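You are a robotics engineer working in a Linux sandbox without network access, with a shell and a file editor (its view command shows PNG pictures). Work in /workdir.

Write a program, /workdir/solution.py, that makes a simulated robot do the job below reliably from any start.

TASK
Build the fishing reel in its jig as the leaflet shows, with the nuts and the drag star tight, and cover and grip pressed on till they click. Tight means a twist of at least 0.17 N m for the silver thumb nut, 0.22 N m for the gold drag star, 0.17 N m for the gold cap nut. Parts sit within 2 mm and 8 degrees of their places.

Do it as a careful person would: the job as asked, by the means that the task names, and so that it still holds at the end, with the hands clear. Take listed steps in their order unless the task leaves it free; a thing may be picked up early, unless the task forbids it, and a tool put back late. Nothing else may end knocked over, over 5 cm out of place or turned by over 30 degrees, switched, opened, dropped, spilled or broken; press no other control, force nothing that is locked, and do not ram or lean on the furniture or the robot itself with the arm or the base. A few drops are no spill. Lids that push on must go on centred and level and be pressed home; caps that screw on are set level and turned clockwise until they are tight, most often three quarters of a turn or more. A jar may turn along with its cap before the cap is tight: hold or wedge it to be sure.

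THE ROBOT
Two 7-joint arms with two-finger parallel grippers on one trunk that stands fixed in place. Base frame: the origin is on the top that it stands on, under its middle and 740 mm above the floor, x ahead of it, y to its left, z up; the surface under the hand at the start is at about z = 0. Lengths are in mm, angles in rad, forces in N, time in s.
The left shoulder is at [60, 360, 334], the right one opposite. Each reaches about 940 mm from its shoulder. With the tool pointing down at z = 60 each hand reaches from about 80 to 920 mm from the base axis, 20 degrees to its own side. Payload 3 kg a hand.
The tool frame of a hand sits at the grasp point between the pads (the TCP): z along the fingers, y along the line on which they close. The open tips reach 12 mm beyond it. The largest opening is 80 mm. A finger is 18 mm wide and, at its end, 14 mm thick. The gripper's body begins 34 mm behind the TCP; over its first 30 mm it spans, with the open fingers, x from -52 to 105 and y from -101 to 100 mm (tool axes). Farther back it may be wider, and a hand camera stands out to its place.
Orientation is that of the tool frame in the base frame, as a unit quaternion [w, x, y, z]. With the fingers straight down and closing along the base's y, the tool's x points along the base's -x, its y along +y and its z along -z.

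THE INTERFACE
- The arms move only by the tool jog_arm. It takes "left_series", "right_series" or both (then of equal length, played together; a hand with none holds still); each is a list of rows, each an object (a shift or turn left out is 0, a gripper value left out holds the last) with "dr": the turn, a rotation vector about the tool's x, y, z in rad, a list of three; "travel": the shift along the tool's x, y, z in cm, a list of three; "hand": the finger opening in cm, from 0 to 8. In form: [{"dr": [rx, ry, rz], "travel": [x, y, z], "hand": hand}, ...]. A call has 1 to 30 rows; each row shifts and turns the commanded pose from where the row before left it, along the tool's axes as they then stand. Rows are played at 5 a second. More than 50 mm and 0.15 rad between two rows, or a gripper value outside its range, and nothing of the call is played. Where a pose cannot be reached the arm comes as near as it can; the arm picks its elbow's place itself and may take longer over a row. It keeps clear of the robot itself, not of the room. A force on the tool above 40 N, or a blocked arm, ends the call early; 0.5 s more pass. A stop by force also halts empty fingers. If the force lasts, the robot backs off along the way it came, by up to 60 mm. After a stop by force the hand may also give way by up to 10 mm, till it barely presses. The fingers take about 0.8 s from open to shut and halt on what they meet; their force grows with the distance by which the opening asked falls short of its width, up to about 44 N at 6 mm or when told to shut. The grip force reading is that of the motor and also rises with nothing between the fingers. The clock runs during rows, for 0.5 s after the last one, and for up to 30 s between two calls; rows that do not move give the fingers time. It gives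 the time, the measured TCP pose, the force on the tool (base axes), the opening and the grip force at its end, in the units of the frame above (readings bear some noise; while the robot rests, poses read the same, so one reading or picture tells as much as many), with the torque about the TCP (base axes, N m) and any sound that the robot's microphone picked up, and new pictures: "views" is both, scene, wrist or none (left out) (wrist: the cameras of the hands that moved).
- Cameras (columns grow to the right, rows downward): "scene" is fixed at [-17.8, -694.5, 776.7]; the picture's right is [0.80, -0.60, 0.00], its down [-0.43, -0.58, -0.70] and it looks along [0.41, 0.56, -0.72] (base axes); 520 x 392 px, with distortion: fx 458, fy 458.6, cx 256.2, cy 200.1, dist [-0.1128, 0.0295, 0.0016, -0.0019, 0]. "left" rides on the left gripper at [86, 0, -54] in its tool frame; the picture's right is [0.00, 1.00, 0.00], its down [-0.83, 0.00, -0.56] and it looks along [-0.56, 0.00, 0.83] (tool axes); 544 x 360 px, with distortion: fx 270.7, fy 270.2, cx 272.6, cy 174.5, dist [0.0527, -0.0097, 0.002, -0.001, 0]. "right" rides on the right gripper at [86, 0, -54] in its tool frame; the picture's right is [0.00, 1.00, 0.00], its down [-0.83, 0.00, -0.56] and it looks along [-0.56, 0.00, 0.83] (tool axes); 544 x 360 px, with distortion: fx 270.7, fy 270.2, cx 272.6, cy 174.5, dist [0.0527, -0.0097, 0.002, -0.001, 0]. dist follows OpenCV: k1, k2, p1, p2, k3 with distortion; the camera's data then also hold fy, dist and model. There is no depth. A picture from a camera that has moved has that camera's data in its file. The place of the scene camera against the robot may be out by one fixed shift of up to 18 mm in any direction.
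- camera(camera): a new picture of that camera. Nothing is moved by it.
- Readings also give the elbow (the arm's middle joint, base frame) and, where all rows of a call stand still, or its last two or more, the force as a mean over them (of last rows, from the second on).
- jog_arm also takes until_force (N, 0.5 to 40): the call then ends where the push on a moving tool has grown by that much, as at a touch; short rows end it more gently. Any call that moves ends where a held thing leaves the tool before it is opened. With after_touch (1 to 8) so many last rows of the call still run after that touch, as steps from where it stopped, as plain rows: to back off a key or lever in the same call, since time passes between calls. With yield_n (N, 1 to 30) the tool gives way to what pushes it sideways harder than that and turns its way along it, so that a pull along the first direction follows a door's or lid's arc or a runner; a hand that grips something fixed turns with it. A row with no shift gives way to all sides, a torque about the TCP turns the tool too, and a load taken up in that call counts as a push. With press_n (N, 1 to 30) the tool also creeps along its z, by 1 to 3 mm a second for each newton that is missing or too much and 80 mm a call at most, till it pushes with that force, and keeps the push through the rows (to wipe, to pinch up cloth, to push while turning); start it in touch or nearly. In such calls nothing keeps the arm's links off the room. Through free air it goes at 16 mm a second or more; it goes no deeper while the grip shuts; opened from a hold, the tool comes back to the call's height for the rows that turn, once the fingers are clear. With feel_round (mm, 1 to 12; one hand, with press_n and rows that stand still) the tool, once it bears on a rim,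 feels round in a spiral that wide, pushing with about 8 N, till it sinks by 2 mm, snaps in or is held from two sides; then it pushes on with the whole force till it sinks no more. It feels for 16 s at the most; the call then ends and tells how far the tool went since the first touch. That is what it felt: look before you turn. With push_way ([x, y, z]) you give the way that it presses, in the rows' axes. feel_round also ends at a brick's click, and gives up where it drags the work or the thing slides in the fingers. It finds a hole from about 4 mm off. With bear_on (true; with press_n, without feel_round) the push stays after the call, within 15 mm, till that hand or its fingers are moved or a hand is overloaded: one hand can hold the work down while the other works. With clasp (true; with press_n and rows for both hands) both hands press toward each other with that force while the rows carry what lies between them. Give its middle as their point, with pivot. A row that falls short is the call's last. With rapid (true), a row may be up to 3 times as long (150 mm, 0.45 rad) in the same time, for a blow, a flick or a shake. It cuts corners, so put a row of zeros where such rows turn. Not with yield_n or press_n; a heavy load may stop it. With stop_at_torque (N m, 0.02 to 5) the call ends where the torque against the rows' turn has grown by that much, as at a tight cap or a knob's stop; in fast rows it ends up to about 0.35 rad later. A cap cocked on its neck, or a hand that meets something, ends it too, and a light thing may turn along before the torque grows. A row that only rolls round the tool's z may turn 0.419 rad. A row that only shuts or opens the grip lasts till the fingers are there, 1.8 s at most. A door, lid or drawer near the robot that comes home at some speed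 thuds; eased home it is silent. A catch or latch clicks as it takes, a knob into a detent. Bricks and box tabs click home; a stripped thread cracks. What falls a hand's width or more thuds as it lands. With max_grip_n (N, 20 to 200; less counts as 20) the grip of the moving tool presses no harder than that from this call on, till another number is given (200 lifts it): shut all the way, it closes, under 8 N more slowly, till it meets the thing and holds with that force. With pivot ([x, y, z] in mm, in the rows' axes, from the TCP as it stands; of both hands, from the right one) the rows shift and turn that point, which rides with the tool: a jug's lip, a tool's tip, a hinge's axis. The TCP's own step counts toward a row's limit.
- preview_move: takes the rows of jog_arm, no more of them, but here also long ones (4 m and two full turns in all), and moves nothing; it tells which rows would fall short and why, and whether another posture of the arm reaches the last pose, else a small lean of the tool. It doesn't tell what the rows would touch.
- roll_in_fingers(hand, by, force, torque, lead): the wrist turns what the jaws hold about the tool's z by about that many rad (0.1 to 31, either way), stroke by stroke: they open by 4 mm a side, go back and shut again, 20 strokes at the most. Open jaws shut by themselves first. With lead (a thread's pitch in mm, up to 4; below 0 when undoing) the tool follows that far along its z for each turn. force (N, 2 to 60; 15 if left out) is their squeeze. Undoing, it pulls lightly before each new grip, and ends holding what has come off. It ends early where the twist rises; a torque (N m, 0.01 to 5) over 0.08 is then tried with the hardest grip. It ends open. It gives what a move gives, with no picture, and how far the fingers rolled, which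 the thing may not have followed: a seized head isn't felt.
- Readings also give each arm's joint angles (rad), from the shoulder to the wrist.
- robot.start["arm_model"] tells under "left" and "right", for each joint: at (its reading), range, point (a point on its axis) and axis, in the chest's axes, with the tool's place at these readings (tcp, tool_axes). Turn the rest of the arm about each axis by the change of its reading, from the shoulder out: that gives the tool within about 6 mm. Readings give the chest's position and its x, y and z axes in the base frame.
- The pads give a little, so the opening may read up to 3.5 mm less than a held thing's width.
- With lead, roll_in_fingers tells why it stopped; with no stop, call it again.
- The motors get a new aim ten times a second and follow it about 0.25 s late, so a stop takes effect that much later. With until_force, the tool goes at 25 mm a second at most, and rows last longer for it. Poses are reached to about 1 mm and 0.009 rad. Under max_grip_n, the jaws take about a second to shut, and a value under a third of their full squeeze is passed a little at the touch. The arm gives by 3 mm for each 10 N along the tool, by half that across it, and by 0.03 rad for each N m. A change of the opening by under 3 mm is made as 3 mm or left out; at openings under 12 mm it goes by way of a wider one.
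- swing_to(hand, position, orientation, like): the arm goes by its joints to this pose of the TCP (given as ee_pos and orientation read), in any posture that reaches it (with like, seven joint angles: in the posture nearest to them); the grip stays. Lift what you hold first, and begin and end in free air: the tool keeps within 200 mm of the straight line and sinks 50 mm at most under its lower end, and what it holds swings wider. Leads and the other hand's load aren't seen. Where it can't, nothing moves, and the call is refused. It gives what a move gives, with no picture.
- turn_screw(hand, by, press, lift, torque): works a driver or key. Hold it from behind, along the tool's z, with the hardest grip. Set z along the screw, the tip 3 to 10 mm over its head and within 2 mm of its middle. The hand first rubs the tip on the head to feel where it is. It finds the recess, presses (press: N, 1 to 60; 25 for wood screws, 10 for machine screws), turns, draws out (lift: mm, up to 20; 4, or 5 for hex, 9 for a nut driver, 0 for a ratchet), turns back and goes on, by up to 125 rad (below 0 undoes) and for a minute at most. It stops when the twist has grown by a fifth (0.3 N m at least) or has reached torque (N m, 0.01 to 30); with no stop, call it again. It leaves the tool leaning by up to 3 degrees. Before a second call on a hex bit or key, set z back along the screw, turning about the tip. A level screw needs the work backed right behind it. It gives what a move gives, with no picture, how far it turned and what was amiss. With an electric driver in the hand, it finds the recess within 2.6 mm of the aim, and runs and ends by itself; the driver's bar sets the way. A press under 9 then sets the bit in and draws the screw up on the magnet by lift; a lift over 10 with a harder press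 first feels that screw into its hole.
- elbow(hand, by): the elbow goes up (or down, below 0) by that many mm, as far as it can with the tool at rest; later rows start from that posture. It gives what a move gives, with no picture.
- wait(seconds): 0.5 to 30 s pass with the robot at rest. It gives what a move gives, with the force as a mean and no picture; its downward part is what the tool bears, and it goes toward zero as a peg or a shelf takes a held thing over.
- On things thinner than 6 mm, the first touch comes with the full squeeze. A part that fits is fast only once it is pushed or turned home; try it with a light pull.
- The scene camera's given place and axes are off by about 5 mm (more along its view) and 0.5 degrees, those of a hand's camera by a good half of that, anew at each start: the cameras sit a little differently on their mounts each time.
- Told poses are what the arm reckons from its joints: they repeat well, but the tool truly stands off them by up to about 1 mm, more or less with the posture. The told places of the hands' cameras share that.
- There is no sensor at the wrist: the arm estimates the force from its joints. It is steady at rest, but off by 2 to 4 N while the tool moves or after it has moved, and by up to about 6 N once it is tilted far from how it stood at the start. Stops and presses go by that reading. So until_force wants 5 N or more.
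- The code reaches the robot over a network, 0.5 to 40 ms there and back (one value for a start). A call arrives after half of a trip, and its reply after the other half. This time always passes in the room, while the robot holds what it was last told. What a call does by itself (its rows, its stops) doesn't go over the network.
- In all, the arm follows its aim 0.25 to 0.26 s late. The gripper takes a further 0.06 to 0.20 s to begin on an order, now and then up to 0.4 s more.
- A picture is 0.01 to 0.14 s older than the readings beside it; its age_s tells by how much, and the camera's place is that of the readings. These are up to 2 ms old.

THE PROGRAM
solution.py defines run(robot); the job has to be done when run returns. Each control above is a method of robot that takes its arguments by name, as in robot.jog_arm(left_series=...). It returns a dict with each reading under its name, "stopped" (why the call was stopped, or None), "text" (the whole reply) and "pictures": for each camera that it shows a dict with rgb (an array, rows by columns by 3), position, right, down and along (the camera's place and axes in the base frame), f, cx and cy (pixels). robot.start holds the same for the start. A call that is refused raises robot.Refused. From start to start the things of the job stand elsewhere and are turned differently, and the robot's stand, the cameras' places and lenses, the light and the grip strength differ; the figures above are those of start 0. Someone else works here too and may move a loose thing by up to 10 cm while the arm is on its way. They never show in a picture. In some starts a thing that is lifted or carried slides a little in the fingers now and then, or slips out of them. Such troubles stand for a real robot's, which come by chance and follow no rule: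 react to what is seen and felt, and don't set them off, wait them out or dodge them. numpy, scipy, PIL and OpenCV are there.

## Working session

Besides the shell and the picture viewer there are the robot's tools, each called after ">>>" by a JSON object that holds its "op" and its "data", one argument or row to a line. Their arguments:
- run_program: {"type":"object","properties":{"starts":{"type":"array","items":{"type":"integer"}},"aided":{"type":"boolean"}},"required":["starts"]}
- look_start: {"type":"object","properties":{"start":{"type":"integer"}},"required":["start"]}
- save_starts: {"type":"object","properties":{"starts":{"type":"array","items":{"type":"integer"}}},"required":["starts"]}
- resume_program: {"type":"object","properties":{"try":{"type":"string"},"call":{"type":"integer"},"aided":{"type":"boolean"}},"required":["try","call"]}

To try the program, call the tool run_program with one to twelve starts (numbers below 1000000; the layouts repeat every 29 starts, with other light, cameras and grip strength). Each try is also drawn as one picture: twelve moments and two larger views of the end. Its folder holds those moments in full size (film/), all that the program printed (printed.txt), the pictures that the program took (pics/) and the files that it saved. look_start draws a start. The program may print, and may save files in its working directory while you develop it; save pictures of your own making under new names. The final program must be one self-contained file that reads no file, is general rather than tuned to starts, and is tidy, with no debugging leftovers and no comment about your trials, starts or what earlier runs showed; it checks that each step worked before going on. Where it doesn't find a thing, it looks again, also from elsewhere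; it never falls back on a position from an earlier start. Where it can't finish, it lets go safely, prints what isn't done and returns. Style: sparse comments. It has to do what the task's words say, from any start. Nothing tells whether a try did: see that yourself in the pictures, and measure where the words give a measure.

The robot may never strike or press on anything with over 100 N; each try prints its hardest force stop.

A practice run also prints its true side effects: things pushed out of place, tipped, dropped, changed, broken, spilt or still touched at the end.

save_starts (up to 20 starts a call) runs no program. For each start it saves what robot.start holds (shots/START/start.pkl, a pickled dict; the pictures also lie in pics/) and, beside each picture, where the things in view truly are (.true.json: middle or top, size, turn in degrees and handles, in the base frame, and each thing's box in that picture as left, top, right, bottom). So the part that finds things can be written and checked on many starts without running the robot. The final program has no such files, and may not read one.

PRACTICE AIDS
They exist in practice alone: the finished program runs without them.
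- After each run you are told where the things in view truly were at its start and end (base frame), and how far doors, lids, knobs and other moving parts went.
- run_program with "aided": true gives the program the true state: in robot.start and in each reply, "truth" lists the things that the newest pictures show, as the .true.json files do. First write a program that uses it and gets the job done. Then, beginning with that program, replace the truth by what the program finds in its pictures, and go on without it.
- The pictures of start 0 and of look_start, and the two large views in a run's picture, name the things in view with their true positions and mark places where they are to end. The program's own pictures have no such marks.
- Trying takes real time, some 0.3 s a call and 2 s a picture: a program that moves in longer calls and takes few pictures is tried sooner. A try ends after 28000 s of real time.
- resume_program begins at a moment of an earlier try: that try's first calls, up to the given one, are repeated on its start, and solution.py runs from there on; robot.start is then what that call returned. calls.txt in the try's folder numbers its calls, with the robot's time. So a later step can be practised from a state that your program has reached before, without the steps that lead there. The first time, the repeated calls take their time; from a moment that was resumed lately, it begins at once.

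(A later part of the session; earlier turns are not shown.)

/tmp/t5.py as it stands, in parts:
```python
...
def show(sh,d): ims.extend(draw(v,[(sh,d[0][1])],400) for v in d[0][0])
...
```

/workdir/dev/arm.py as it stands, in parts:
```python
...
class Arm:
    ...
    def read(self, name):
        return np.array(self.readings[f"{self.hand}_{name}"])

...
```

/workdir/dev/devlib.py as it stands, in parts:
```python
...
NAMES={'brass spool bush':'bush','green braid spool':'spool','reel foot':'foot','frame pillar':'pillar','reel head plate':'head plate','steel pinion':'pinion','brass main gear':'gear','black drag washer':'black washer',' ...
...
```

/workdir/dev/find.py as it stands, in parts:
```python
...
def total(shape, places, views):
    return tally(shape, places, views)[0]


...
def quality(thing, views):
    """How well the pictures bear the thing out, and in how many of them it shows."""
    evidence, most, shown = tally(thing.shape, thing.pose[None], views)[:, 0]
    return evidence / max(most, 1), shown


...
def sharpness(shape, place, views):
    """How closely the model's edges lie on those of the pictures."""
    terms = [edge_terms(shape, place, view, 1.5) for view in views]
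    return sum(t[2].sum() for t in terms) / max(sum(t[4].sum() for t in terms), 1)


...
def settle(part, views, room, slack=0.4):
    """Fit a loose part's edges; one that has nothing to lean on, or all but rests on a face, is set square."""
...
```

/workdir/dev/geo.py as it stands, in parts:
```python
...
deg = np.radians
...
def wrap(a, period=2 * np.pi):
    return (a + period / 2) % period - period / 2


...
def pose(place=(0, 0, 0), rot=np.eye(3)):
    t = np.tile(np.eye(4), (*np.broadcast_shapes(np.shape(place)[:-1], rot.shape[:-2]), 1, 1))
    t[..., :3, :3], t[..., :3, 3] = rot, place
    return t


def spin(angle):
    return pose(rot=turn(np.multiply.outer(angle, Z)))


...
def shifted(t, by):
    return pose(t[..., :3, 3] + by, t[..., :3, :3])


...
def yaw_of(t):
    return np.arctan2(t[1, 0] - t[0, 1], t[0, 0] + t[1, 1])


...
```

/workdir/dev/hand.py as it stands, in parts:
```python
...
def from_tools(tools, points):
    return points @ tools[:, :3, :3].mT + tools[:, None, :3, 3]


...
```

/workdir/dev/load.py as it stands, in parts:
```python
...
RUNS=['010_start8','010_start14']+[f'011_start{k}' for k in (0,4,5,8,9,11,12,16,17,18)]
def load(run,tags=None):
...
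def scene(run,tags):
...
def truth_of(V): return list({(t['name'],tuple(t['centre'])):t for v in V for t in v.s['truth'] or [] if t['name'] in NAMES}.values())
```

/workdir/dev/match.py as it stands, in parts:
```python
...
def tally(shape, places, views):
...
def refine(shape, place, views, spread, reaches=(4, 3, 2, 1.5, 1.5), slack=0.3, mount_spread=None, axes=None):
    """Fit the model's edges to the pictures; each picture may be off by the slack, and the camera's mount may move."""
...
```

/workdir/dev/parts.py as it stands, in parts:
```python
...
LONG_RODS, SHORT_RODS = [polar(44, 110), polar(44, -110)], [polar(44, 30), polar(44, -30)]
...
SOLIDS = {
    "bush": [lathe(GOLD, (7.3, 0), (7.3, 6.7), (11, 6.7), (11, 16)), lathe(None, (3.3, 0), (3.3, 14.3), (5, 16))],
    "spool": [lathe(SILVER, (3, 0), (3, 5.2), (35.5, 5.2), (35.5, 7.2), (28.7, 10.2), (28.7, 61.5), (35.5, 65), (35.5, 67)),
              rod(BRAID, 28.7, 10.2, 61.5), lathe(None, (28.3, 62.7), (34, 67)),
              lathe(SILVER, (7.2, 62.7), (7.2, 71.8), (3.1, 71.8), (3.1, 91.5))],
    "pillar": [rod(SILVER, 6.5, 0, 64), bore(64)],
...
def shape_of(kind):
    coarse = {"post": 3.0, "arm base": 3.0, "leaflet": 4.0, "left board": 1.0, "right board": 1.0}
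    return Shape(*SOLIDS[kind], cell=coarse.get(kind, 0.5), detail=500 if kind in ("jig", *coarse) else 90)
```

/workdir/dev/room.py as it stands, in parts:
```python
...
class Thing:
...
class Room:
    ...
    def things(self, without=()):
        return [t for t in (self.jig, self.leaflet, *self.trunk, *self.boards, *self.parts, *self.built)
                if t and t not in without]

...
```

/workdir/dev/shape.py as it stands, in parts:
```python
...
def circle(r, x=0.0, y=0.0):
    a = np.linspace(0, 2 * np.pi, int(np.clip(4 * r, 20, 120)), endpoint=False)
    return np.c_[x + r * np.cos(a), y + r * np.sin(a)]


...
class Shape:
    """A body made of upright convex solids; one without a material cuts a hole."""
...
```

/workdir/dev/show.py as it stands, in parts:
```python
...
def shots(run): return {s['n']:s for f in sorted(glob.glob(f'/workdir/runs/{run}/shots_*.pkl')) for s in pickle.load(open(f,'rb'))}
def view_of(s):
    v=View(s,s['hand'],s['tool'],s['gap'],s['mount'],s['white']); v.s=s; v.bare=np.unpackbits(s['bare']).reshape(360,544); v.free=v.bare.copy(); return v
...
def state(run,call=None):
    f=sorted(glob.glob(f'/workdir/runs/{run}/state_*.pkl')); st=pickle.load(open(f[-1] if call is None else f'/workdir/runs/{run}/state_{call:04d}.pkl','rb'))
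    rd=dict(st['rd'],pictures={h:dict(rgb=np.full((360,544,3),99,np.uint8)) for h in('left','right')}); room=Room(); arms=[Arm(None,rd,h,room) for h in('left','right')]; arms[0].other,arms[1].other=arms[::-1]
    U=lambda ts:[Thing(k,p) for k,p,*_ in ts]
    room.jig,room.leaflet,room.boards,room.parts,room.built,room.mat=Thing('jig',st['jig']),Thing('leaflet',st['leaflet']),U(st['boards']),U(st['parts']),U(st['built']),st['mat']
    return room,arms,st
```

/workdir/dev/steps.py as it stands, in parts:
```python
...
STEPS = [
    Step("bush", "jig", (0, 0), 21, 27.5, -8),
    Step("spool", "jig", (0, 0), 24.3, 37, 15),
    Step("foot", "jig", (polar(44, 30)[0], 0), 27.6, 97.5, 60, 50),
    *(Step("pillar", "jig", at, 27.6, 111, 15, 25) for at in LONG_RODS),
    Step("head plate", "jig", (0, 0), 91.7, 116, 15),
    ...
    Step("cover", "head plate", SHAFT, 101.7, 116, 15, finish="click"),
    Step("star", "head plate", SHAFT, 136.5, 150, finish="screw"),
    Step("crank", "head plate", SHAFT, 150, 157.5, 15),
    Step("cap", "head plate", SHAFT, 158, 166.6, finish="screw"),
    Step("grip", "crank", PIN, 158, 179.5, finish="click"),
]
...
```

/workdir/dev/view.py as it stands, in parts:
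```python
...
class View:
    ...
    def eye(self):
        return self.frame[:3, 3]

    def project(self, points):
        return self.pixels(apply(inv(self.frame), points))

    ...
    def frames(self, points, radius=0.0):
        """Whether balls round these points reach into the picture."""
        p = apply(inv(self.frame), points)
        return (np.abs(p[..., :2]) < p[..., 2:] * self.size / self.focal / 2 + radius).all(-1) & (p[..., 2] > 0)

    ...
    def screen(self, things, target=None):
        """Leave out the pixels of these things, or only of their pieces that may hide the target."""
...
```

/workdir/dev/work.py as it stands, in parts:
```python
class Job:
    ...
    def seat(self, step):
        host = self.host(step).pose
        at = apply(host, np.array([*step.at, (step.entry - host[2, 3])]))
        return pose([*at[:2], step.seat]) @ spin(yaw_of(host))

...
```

View /tmp/m.png

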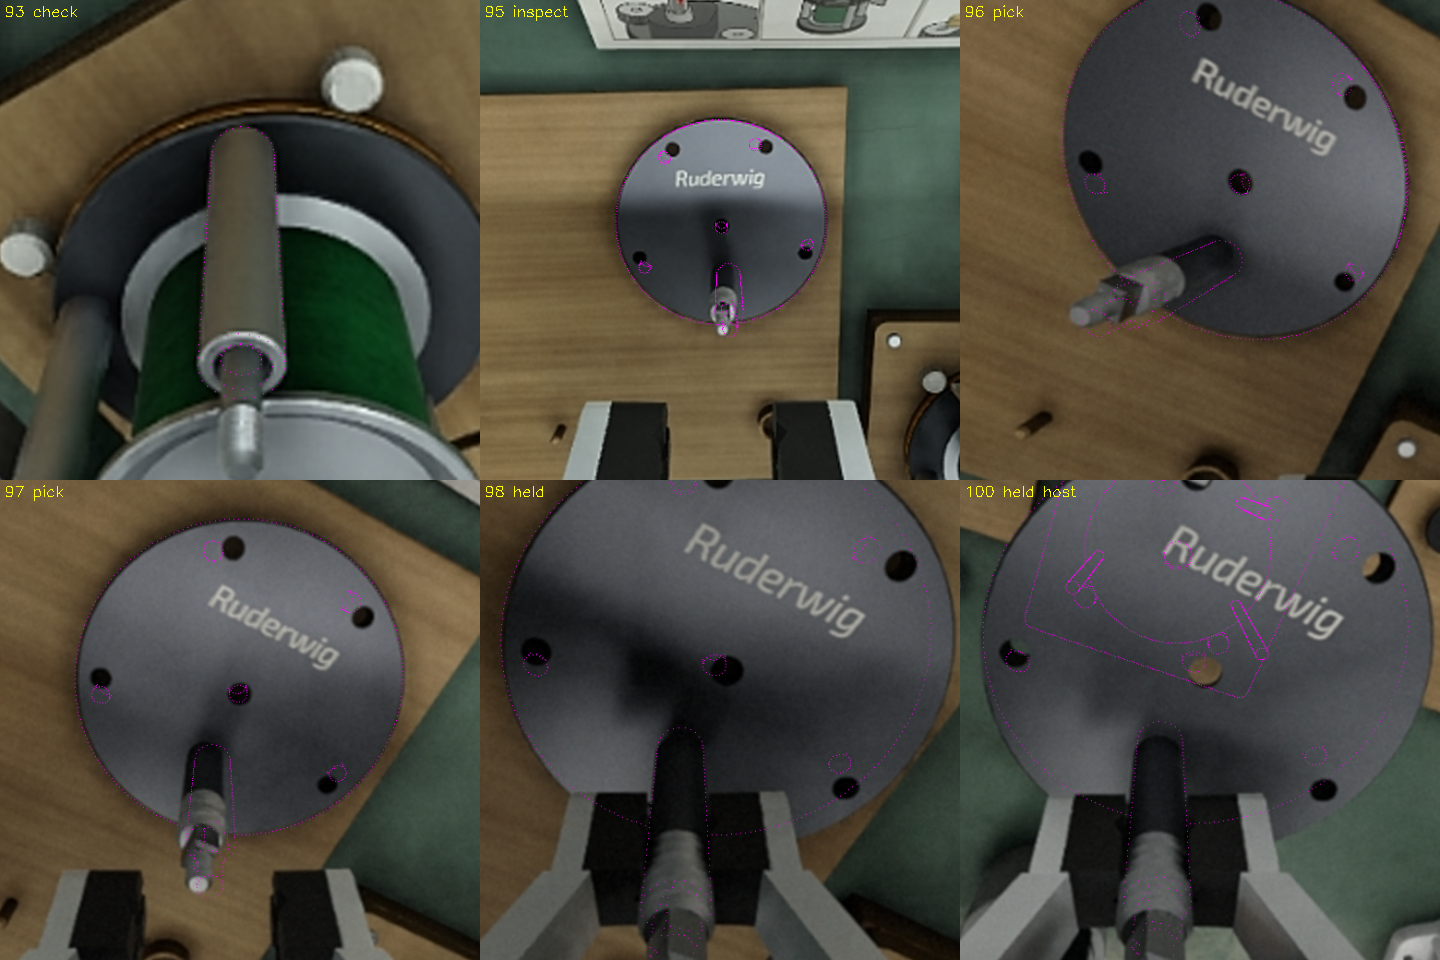

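```bash
cd /workdir; cat > /tmp/t44.py <<'E'
exec(open('/workdir/dev/show.py').read())
S=shots('014_start2'); A=deg(np.arange(-180,180,1.))
def scan(shape,place,views,true_yaw):
    out=[]
    sc=total(shape,place@spin(A),views); k=sc.argmax(); far=np.abs(wrap(A-A[k]))>deg(4)
    out.append(f'total {np.degrees(wrap(yaw_of(place)+A[k]-true_yaw)):.1f} z {(sc[k]-np.median(sc))/sc.std():.1f} 2nd {(sc[far].max()-np.median(sc))/sc.std():.1f}')
    return out
big=Shape(*SOLIDS['head plate'],detail=400)
for ns in ((94,95),(96,97),(94,95,96,97)):
    V=[view_of(S[n]) for n in ns]; p=S[ns[0]]['notes'][0][1][0][1]
    print(ns,np.degrees(yaw_of(p)),[scan(sh,p,V,deg(1)) for sh in (shape_of('head plate'),big)])
for run in RUNS:
    V,room=scene(run,['close','survey'])
    T=[t for t in truth_of(V) if NAMES[t['name']]=='head plate']
    if not T: continue
    t=T[-1]
    for tag in ('close','survey'):
        W=[v for v in V if v.tag==tag and v.frames(np.array(t['centre']),-20) and any(u['name']==t['name'] and u['centre']==t['centre'] for u in v.s['truth'] or [])]
        W=sorted(W,key=lambda v:np.linalg.norm(v.eye-t['centre']))[:2]
        if not W: continue
        for v in W: v.screen(room.things())
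        part=Thing('head plate',pose(np.array(t['centre'])-Z*37.5)@spin(deg(t['yaw']+90+8))); settle(part,W,room)
        print(run,tag,t['tilt'],[int(np.linalg.norm(v.eye-t['centre'])) for v in W],f"settle {np.degrees(wrap(yaw_of(part.pose)-deg(t['yaw']+90))):.1f}",[scan(sh,part.pose,W,deg(t['yaw']+90)) for sh in (shape_of('head plate'),big)])
E
python3 /tmp/t44.py
```

```text
(94, 95) 8.085678001435925 [['total 2.1 z 3.5 2nd 2.3'], ['total 2.1 z 3.7 2nd 2.6']]
(96, 97) 8.358548190167262 [['total 173.4 z 3.0 2nd 2.7'], ['total 167.4 z 2.9 2nd 2.6']]
(94, 95, 96, 97) 8.085678001435925 [['total 2.1 z 3.5 2nd 2.6'], ['total 2.1 z 3.4 2nd 2.2']]
010_start8 close 0 [430, 506] settle 6.4 [['total -24.6 z 2.3 2nd 2.2'], ['total 146.4 z 2.1 2nd 2.0']]
010_start8 survey 0 [253, 296] settle 7.1 [['total -0.9 z 2.8 2nd 2.6'], ['total -0.9 z 3.3 2nd 2.4']]Traceback (most recent call last):
  File "/tmp/t44.py", line 13, in <module>
    V,room=scene(run,['close','survey'])
           ~~~~~^^^^^^^^^^^^^^^^^^^^^^^^
  File "<string>", line 28, in scene
  File "<string>", line 8, in load
FileNotFoundError: [Errno 2] No such file or directory: '/workdir/runs/010_start14/shots.pkl'
```

```bash
cd /workdir; python3 dev/show.py 014_start2 | grep "foot"; python3 dev/show.py 014_start2 63 64 65 66 68 69 70 71 crop; sed -n '/step 2/,/step 5/p' runs/014_start2/log.txt | grep -v "in hand\|px" | cut -c1-170
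```

```text
61 right [330.4 263.8 137.6] [('inspect', ['foot'])]
62 right [356.5 292.4 145.1] [('inspect', ['foot'])]
63 right [388.7 279.3 137.3] [('inspect', ['foot'])]
64 left [349.7 362.1  87.5] [('pick', ['foot'])]
65 left [374.9 286.8  77.8] [('pick', ['foot'])]
66 left [375.3 286.4  32.5] [('held', ['foot'])]
68 left [321.    0.9 180.4] [('held', ['foot']), ('host', ['jig'])]
69 left [320.9   1.  162.3] [('held', ['foot'])]
70 left [321.1   1.3 161.3] [('held', ['foot'])]
71 left [330.3  26.  133.2] [('check', ['foot'])]
72 left [335.4   0.9 137.2] [('check', ['foot'])]
== call 165 step 2 t 309.90 real 639.53
TROUBLE the cap was moved
plan foot (351.72 300.59 22.97) 90.00 True 2.26 left drop 34.00 hold (-3.00 0.00 58.50) lean 60.00 cpu 0.97
pick foot shift (0.73 -0.63 0.24) tilt 90.00 q (0.57 1.77) (0.35 0.17 0.45 0.27 0.31)
  gap 56.60 57 19.80 (0.15 0.05 0.13) (0.40 -0.20 1.00) None
  host jig (0.24 0.60 -0.05) (0.01 0.01 -0.05) (0.48 0.27)
== call 220 entry 2 t 399.10 real 797.48
   lower 0.77 (0.70 0.40 0.20)  
  inserted (-0.11 -0.54 34.77) drop 34.00
  check (-1.22 -0.37 1.01) (0.08 0.90 0.24) (0.42 1.78) 0.30 best 2 (((44.69 -1.11 59.53) (92.00 26.00 64.00)))
== call 232 step 3 t 417.60 real 838.12
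plan pillar (289.31 242.54 41.99) 0.00 True 0.96 right drop 0.00 hold (6.00 0.00 52.50) lean 15.00 cpu 2.64
pick pillar shift (-0.17 -0.59 0.19) tilt 0.00 q (0.51 2.00) (0.17 0.43 0.41 0.40)
  gap 12.60 13 17.90 (-0.00 -0.13 0.50) (-0.50 -0.10 1.30) None
  host jig (-0.14 -1.27 -0.16) (-0.08 0.02 0.18) (0.46 0.38)
== call 256 entry 3 t 450.50 real 904.28
   lower -0.92 (-1.40 -0.60 -1.10)  
  inserted (0.31 0.42 2.08) drop 0.00
  check (-0.57 -0.02 80.61) (0.56 0.43 -0.08) (0.31 1.14) 0.19 best 79 (((-15.17 42.16 59.69) (13.00 13.00 64.00)))
== call 265 step 4 t 470.40 real 948.01
plan pillar (290.86 187.31 42.05) 0.00 True 1.14 right drop 10.00 hold (-3.00 0.00 57.00) lean 15.00 cpu 3.29
pick pillar shift (-0.36 -0.14 0.19) tilt 0.00 q (0.36 2.00) (0.36 0.35 0.22 0.27)
  gap 12.90 13 20.80 (0.02 -0.31 0.67) (-0.60 0.50 0.80) None
  host jig (-0.49 0.51 0.24) (-0.04 0.02 0.10) (0.41 0.31)
== call 291 entry 4 t 507.90 real 1029.94
   lower 1.64 (-0.10 -0.70 0.20)  
   lower 1.64 (-0.40 -0.80 -0.70)  
   lower 1.04 (0.10 -0.50 -0.70)  
   lower 1.14 (-0.30 -0.60 -0.90)  
   lower 0.74 (-0.40 -0.90 -1.20)  
  inserted (-0.26 0.03 10.74) drop 10.00
  check (-0.94 -0.20 1.51) (0.12 0.11 0.62) (0.26 1.04) 0.49 best 1 (((-14.68 41.65 59.45) (13.00 13.00 64.00)) ((-15.68 -41.35 59.45) (13.00 13.00 64.00)))
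== call 308 step 5 t 534.70 real 1097.83
```

View /tmp/m.png

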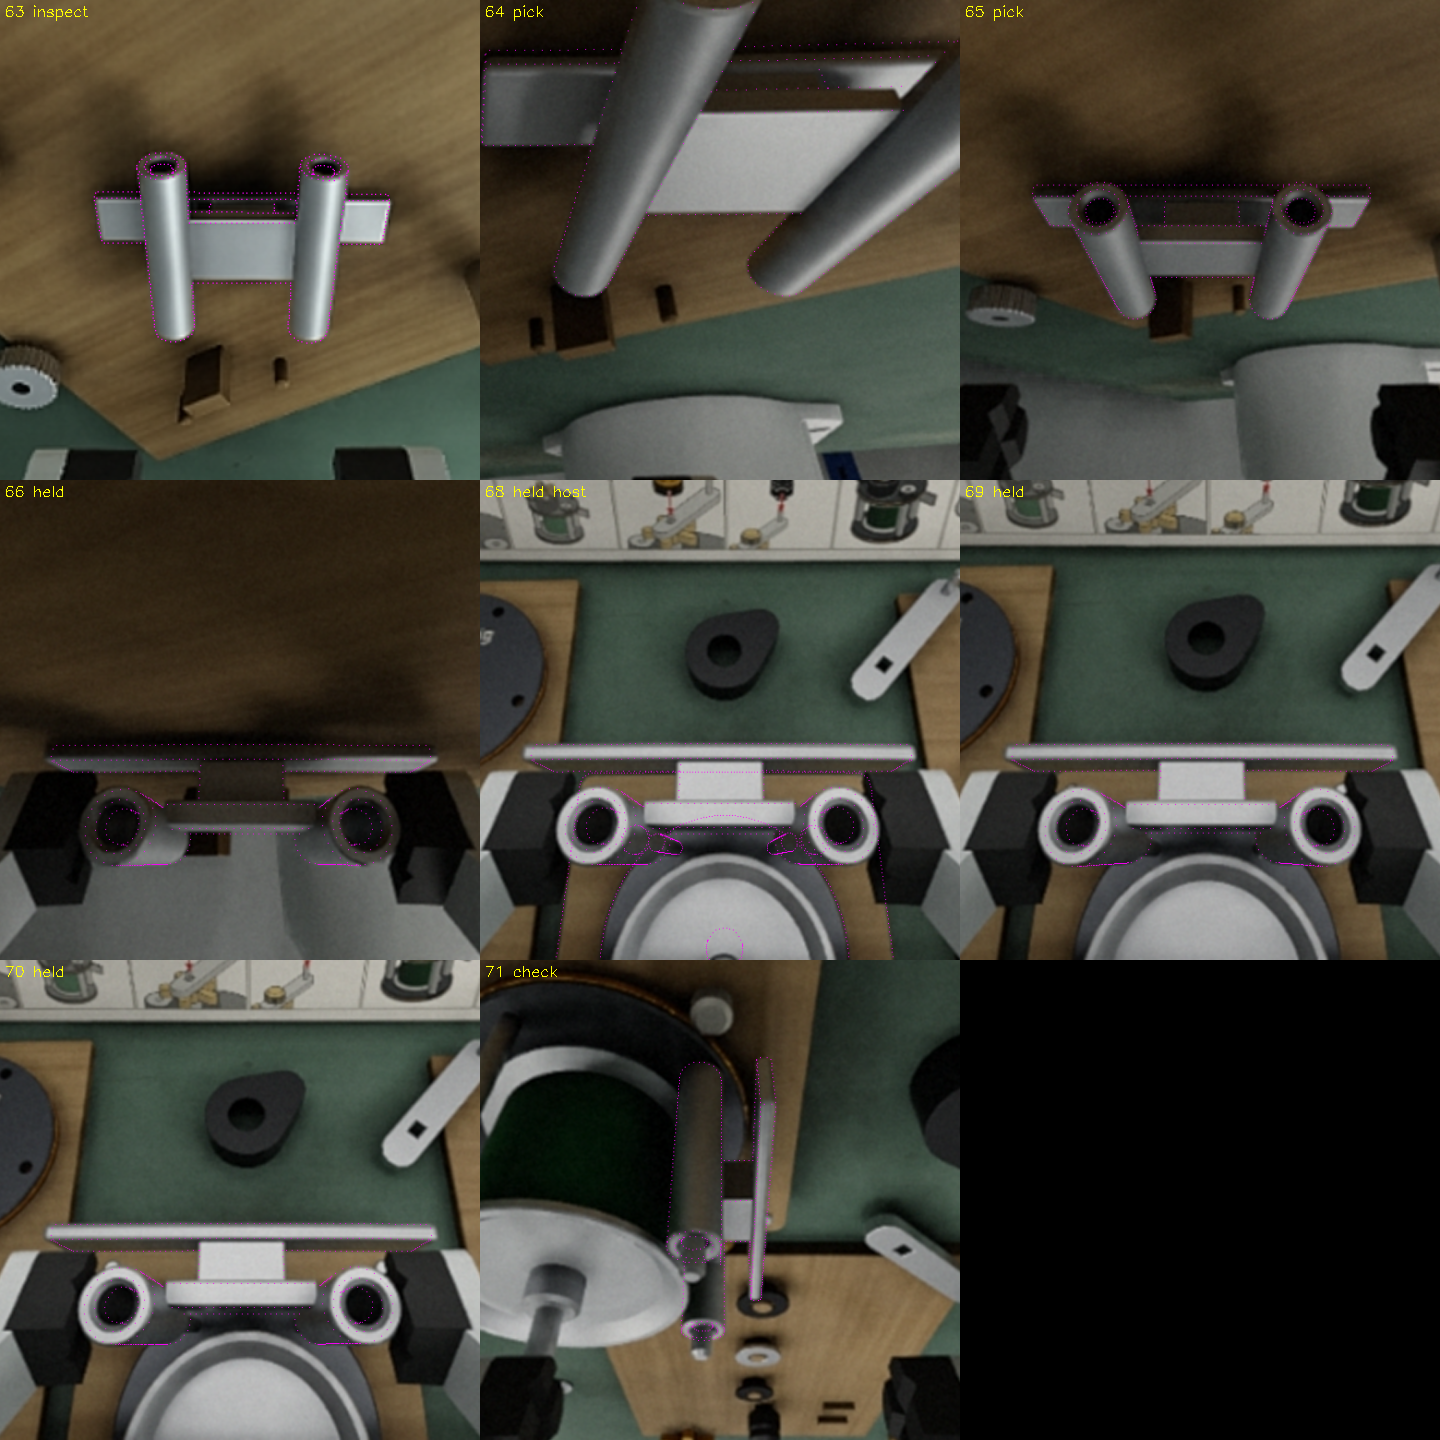

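```bash
cd /workdir; sed -i 's/Step("star", "head plate", SHAFT, 136.5, 150/Step("star", "head plate", SHAFT, 137, 150/; s/Step("crank", "head plate", SHAFT, 150, 157.5, 15)/Step("crank", "head plate", SHAFT, 150.7, 157.7, 15)/; s/Step("cap", "head plate", SHAFT, 158, 166.6/Step("cap", "head plate", SHAFT, 158.7, 166.7/; s/Step("grip", "crank", PIN, 158, 179.5/Step("grip", "crank", PIN, 158.7, 180.2/' dev/steps.py; cat > /tmp/t45.py <<'E'
exec(open('/workdir/dev/show.py').read())
def mark(kind,place,views): return sharpness(shape_of(kind),place,views)+0.5*quality(Thing(kind,place),views)[0]
def judge(kind,seat,views,depth):
    shape=shape_of(kind)
    turns=spin(deg(np.arange(0,72,3))) if kind=='star' else np.eye(4)[None]
    places=shifted(seat@turns,np.arange(0,depth+8,1.5)[:,None,None]*Z)
    ev,most,shown=tally(shape,places.reshape(-1,4,4),views); sc=(ev/np.maximum(most,1)*np.minimum(shown,1)).reshape(len(places),-1)
    best=places[np.arange(len(places)),sc.argmax(1)]; sc=sc.max(1)
    tl=0.06 if kind=='crank' else 0.01
    f0=refine(shape,best[0],views,(0.7,0.7,0.5,tl,tl,0.03),(3,2,1.5))
    hi=[refine(shape,best[k],views,(0.7,0.7,0.5,0.03,0.03,0.03),(3,2,1.5)) for k in 2+np.argsort(-sc[2:])[:4]]
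    hi=[f for f in hi if f[2,3]-seat[2,3]>2.2] or [shifted(seat,Z*99)]
    m=[mark(kind,f,views) for f in hi]; k=int(np.argmax(m))
    return f'{f0[2,3]-seat[2,3]:+.1f} m0 {mark(kind,f0,views):.2f} hi {hi[k][2,3]-seat[2,3]:4.1f} {m[k]:.2f}'
C=[]
for run in ['014_start0','014_start4','014_start2','022_start2','024_start2','026_start2']:
    S=shots(run); sts=[pickle.load(open(f,'rb')) for f in sorted(glob.glob(f'runs/{run}/state_*.pkl'))]
    ch=[n for n,s in S.items() if any(t=='check' for t,_ in s['notes'])]
    for a,b in zip(ch[::2],ch[1::2]):
        st=next((s for s in sts if s['n']>b),None)
        if st is None: continue
        room,_,_=state(run,st['calls']); C.append((run,room,[S[a],S[b]]))
prev=None
for run,room,ss in C:
    part=room.built[-1]; step=STEPS[len(room.built)-1]; part.pose[2,3]=step.seat; depth=step.entry-step.seat
    def views(ss):
        V=[view_of(s) for s in ss]
        for v in V: v.screen(room.things([part]),part)
        return V
    V=views(ss); t=time.process_time()
    out=[judge(part.kind,part.pose,V,depth),judge(part.kind,shifted(part.pose,-5*Z),V,depth)]
    if prev and len(prev[1].built)==len(room.built)-1: out.append(judge(part.kind,part.pose,views(prev[2]),depth))
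    print(run[:3],part.kind[:8].ljust(8),' | '.join(out),round(time.process_time()-t,1)); prev=(run,room,ss)
E
python3 /tmp/t45.py
```

```text
014 bush     -0.2 m0 0.47 hi  2.7 0.40 | +0.4 m0 0.41 hi  4.4 0.48 0.1
014 bush     +0.1 m0 0.81 hi  2.8 0.62 | +0.2 m0 0.44 hi  5.6 0.84 0.1
014 spool    +0.2 m0 0.62 hi  3.0 0.44 | +0.3 m0 0.44 hi  5.1 0.63 | +0.1 m0 -0.20 hi 19.5 -0.16 0.8
014 bush     +0.2 m0 0.91 hi  2.8 0.62 | +0.1 m0 0.44 hi  5.5 0.92 0.1
014 spool    +0.2 m0 0.62 hi  2.8 0.47 | +0.3 m0 0.40 hi  5.0 0.63 | -0.1 m0 -0.20 hi 19.5 -0.16 0.8
014 foot     -0.0 m0 0.59 hi  2.7 0.42 | -0.1 m0 0.40 hi  5.6 0.62 | +0.1 m0 0.00 hi 76.3 0.08 0.5
014 pillar   +0.3 m0 0.63 hi 87.1 0.55 | +0.1 m0 0.50 hi 85.5 0.51 | +0.1 m0 0.08 hi 87.1 0.07 0.3
014 pillar   +0.5 m0 0.73 hi  2.6 0.58 | +0.1 m0 0.55 hi  6.0 0.75 | -0.0 m0 0.02 hi 85.5 0.21 0.3
014 head pla -0.7 m0 0.71 hi  4.4 0.54 | +0.3 m0 0.56 hi  4.9 0.72 | -0.0 m0 0.01 hi 21.1 -0.03 0.7
024 nut      -0.0 m0 0.82 hi  2.9 0.33 | +0.5 m0 0.40 hi  4.7 0.80 0.1
024 pinion   +0.1 m0 0.56 hi  2.9 0.34 | +0.2 m0 0.32 hi  4.8 0.54 | -0.0 m0 0.10 hi  7.5 0.04 0.2
024 gear     +0.3 m0 0.65 hi  2.5 0.51 | +0.2 m0 0.34 hi  6.0 0.64 | +0.1 m0 -0.24 hi 51.1 -0.23 0.2
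024 black wa +0.1 m0 0.81 hi  2.4 0.68 | -0.1 m0 0.29 hi  5.6 0.85 | +0.0 m0 -0.12 hi 24.0 0.16 0.2
024 steel wa +0.5 m0 0.86 hi  2.5 0.72 | +0.4 m0 0.42 hi  6.1 0.98 | -0.4 m0 0.26 hi 32.9 0.12 0.2
024 black wa +0.2 m0 0.85 hi  2.4 0.67 | +0.2 m0 0.69 hi  5.8 0.93 | -0.6 m0 0.50 hi 20.9 0.20 0.2
024 sleeve   +0.4 m0 0.66 hi  2.6 0.64 | -0.0 m0 0.33 hi  6.3 0.67 | -0.2 m0 0.21 hi 34.4 0.15 0.3
026 cover    -0.1 m0 0.84 hi  2.3 0.50 | +0.2 m0 0.47 hi  4.8 0.85 | +0.2 m0 0.21 hi  9.1 0.25 0.3
026 star     +0.1 m0 0.66 hi  2.8 0.50 | +0.2 m0 0.34 hi  4.8 0.66 | +0.0 m0 -0.14 hi  3.0 -0.15 0.3
026 crank    +0.5 m0 0.37 hi  4.6 0.36 | +0.1 m0 0.33 hi  9.1 0.36 | -0.1 m0 -0.11 hi  2.9 -0.13 0.3
026 cap      +0.0 m0 0.79 hi  4.1 0.35 | -0.3 m0 0.39 hi  4.7 0.80 | -0.3 m0 -0.17 hi 12.1 -0.15 0.2
026 grip     -0.0 m0 0.72 hi  4.1 0.38 | -0.1 m0 0.41 hi  5.5 0.74 | -0.0 m0 -0.15 hi  3.0 -0.14 0.3
```

```bash
cd /workdir; cat > /tmp/t44.py <<'E'
exec(open('/workdir/dev/show.py').read())
S=shots('014_start2'); A=deg(np.arange(-180,180,1.))
def blobs(place,views):
    rings=np.array([[np.c_[circle(r,*at),np.full(20,10)] for r in (1.3,4.4)] for at in LONG_RODS+SHORT_RODS])
    places=place@spin(A); worth=0
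    for view in views:
        cells=view.cells(view.project(from_tools(places,rings.reshape(-1,3))))
        tones=view.tone[cells].reshape(len(places),4,2,20,3)
        step=np.linalg.norm(np.median(tones[:,:,0]-tones[:,:,1],2),axis=2)*view.free[cells].reshape(len(places),4,-1).all(2)
        worth+=(step/(step+0.5)).sum(1)
    return worth
def rep(sc,place,true_yaw):
    k=sc.argmax(); far=np.abs(wrap(A-A[k]))>deg(5)
    return f'{np.degrees(wrap(yaw_of(place)+A[k]-true_yaw)):.1f} z {(sc[k]-np.median(sc))/sc.std():.1f} 2nd {(sc[far].max()-np.median(sc))/sc.std():.1f}'
def both(place,V,y):
    t=time.process_time(); a=rep(blobs(place,V),place,y); t1=time.process_time()
    return a+f' ({t1-t:.1f}s)'
for ns in ((94,95),(96,97)):
    V=[view_of(S[n]) for n in ns]; p=S[ns[0]]['notes'][0][1][0][1]
    print(ns,np.degrees(yaw_of(p)),both(p,V,deg(1)))
for run in RUNS:
    try: V,room=scene(run,['close','survey'])
    except FileNotFoundError: continue
    T=[t for t in truth_of(V) if NAMES[t['name']]=='head plate']
    if not T: continue
    t=T[-1]
    W=[v for v in V if v.frames(np.array(t['centre']),-20) and any(u['name']==t['name'] and u['centre']==t['centre'] for u in v.s['truth'] or [])]
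    W=sorted(W,key=lambda v:np.linalg.norm(v.eye-t['centre']))[:2]
    if not W: continue
    for v in W: v.screen(room.things())
    part=Thing('head plate',pose(np.array(t['centre'])-Z*37.5)@spin(deg(t['yaw']+90+8))); settle(part,W,room)
    print(run,t['tilt'],[int(np.linalg.norm(v.eye-t['centre'])) for v in W],f"settle {np.degrees(wrap(yaw_of(part.pose)-deg(t['yaw']+90))):.1f}",both(part.pose,W,deg(t['yaw']+90)))
E
python3 /tmp/t44.py; ls runs/011_start0 runs/011_start4
```

```text
(94, 95) 8.085678001435925 0.1 z 5.1 2nd 3.8 (0.0s)
(96, 97) 8.358548190167262 0.4 z 5.1 2nd 4.4 (0.0s)
010_start8 0 [253, 296] settle 7.1 0.1 z 5.0 2nd 4.0 (0.0s)
011_start4 0 [184, 184] settle 7.6 -0.4 z 5.2 2nd 3.8 (0.0s)
011_start5 0 [179, 179] settle 7.7 -0.3 z 5.1 2nd 4.3 (0.0s)
011_start9 0 [178, 178] settle 7.4 -0.6 z 5.4 2nd 4.1 (0.0s)
011_start11 7 [180, 180] settle 7.0 147.0 z 3.7 2nd 3.7 (0.0s)
011_start12 0 [176, 177] settle 6.8 -0.2 z 5.2 2nd 4.0 (0.0s)
011_start16 0 [163, 175] settle 7.7 -0.3 z 5.1 2nd 4.0 (0.0s)
011_start17 0 [179, 179] settle 6.9 -0.1 z 5.2 2nd 4.0 (0.0s)
runs/011_start0:
cal.pkl
calls.txt
film.png
parts.pkl
printed.txt
solution.py

runs/011_start4:
cal.pkl
calls.txt
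film.png
parts.pkl
printed.txt
shots.pkl
solution.py
```

```bash
cd /workdir; ls; ls dev; wc -l dev/*.py; cat dev/build.sh
```

```text
__pycache__
dev
pics
runs
shots
solution.py
start0
arm.py
bench.py
build.sh
devlib.py
devrun.py
exp.py
fake.py
find.py
geo.py
hand.py
kin.py
load.py
match.py
mos.py
old
parts.py
plan.py
room.py
scout.py
shape.py
show.py
steps.py
t_find.py
view.py
work.py
   201 dev/arm.py
   120 dev/bench.py
    65 dev/devlib.py
    15 dev/devrun.py
     9 dev/exp.py
    23 dev/fake.py
   167 dev/find.py
    76 dev/geo.py
    65 dev/hand.py
    61 dev/kin.py
    38 dev/load.py
    96 dev/match.py
    12 dev/mos.py
    64 dev/parts.py
   154 dev/plan.py
    88 dev/room.py
    99 dev/scout.py
   163 dev/shape.py
    28 dev/show.py
    57 dev/steps.py
    21 dev/t_find.py
   141 dev/view.py
   259 dev/work.py
  2022 total
#!/bin/bash
cd /workdir/dev; : > ../solution.py
for f in geo shape parts steps view hand kin room arm match find scout plan bench work "$@"; do cat $f.py >> ../solution.py; printf '\n\n' >> ../solution.py; done
python3 -m py_compile ../solution.py
```

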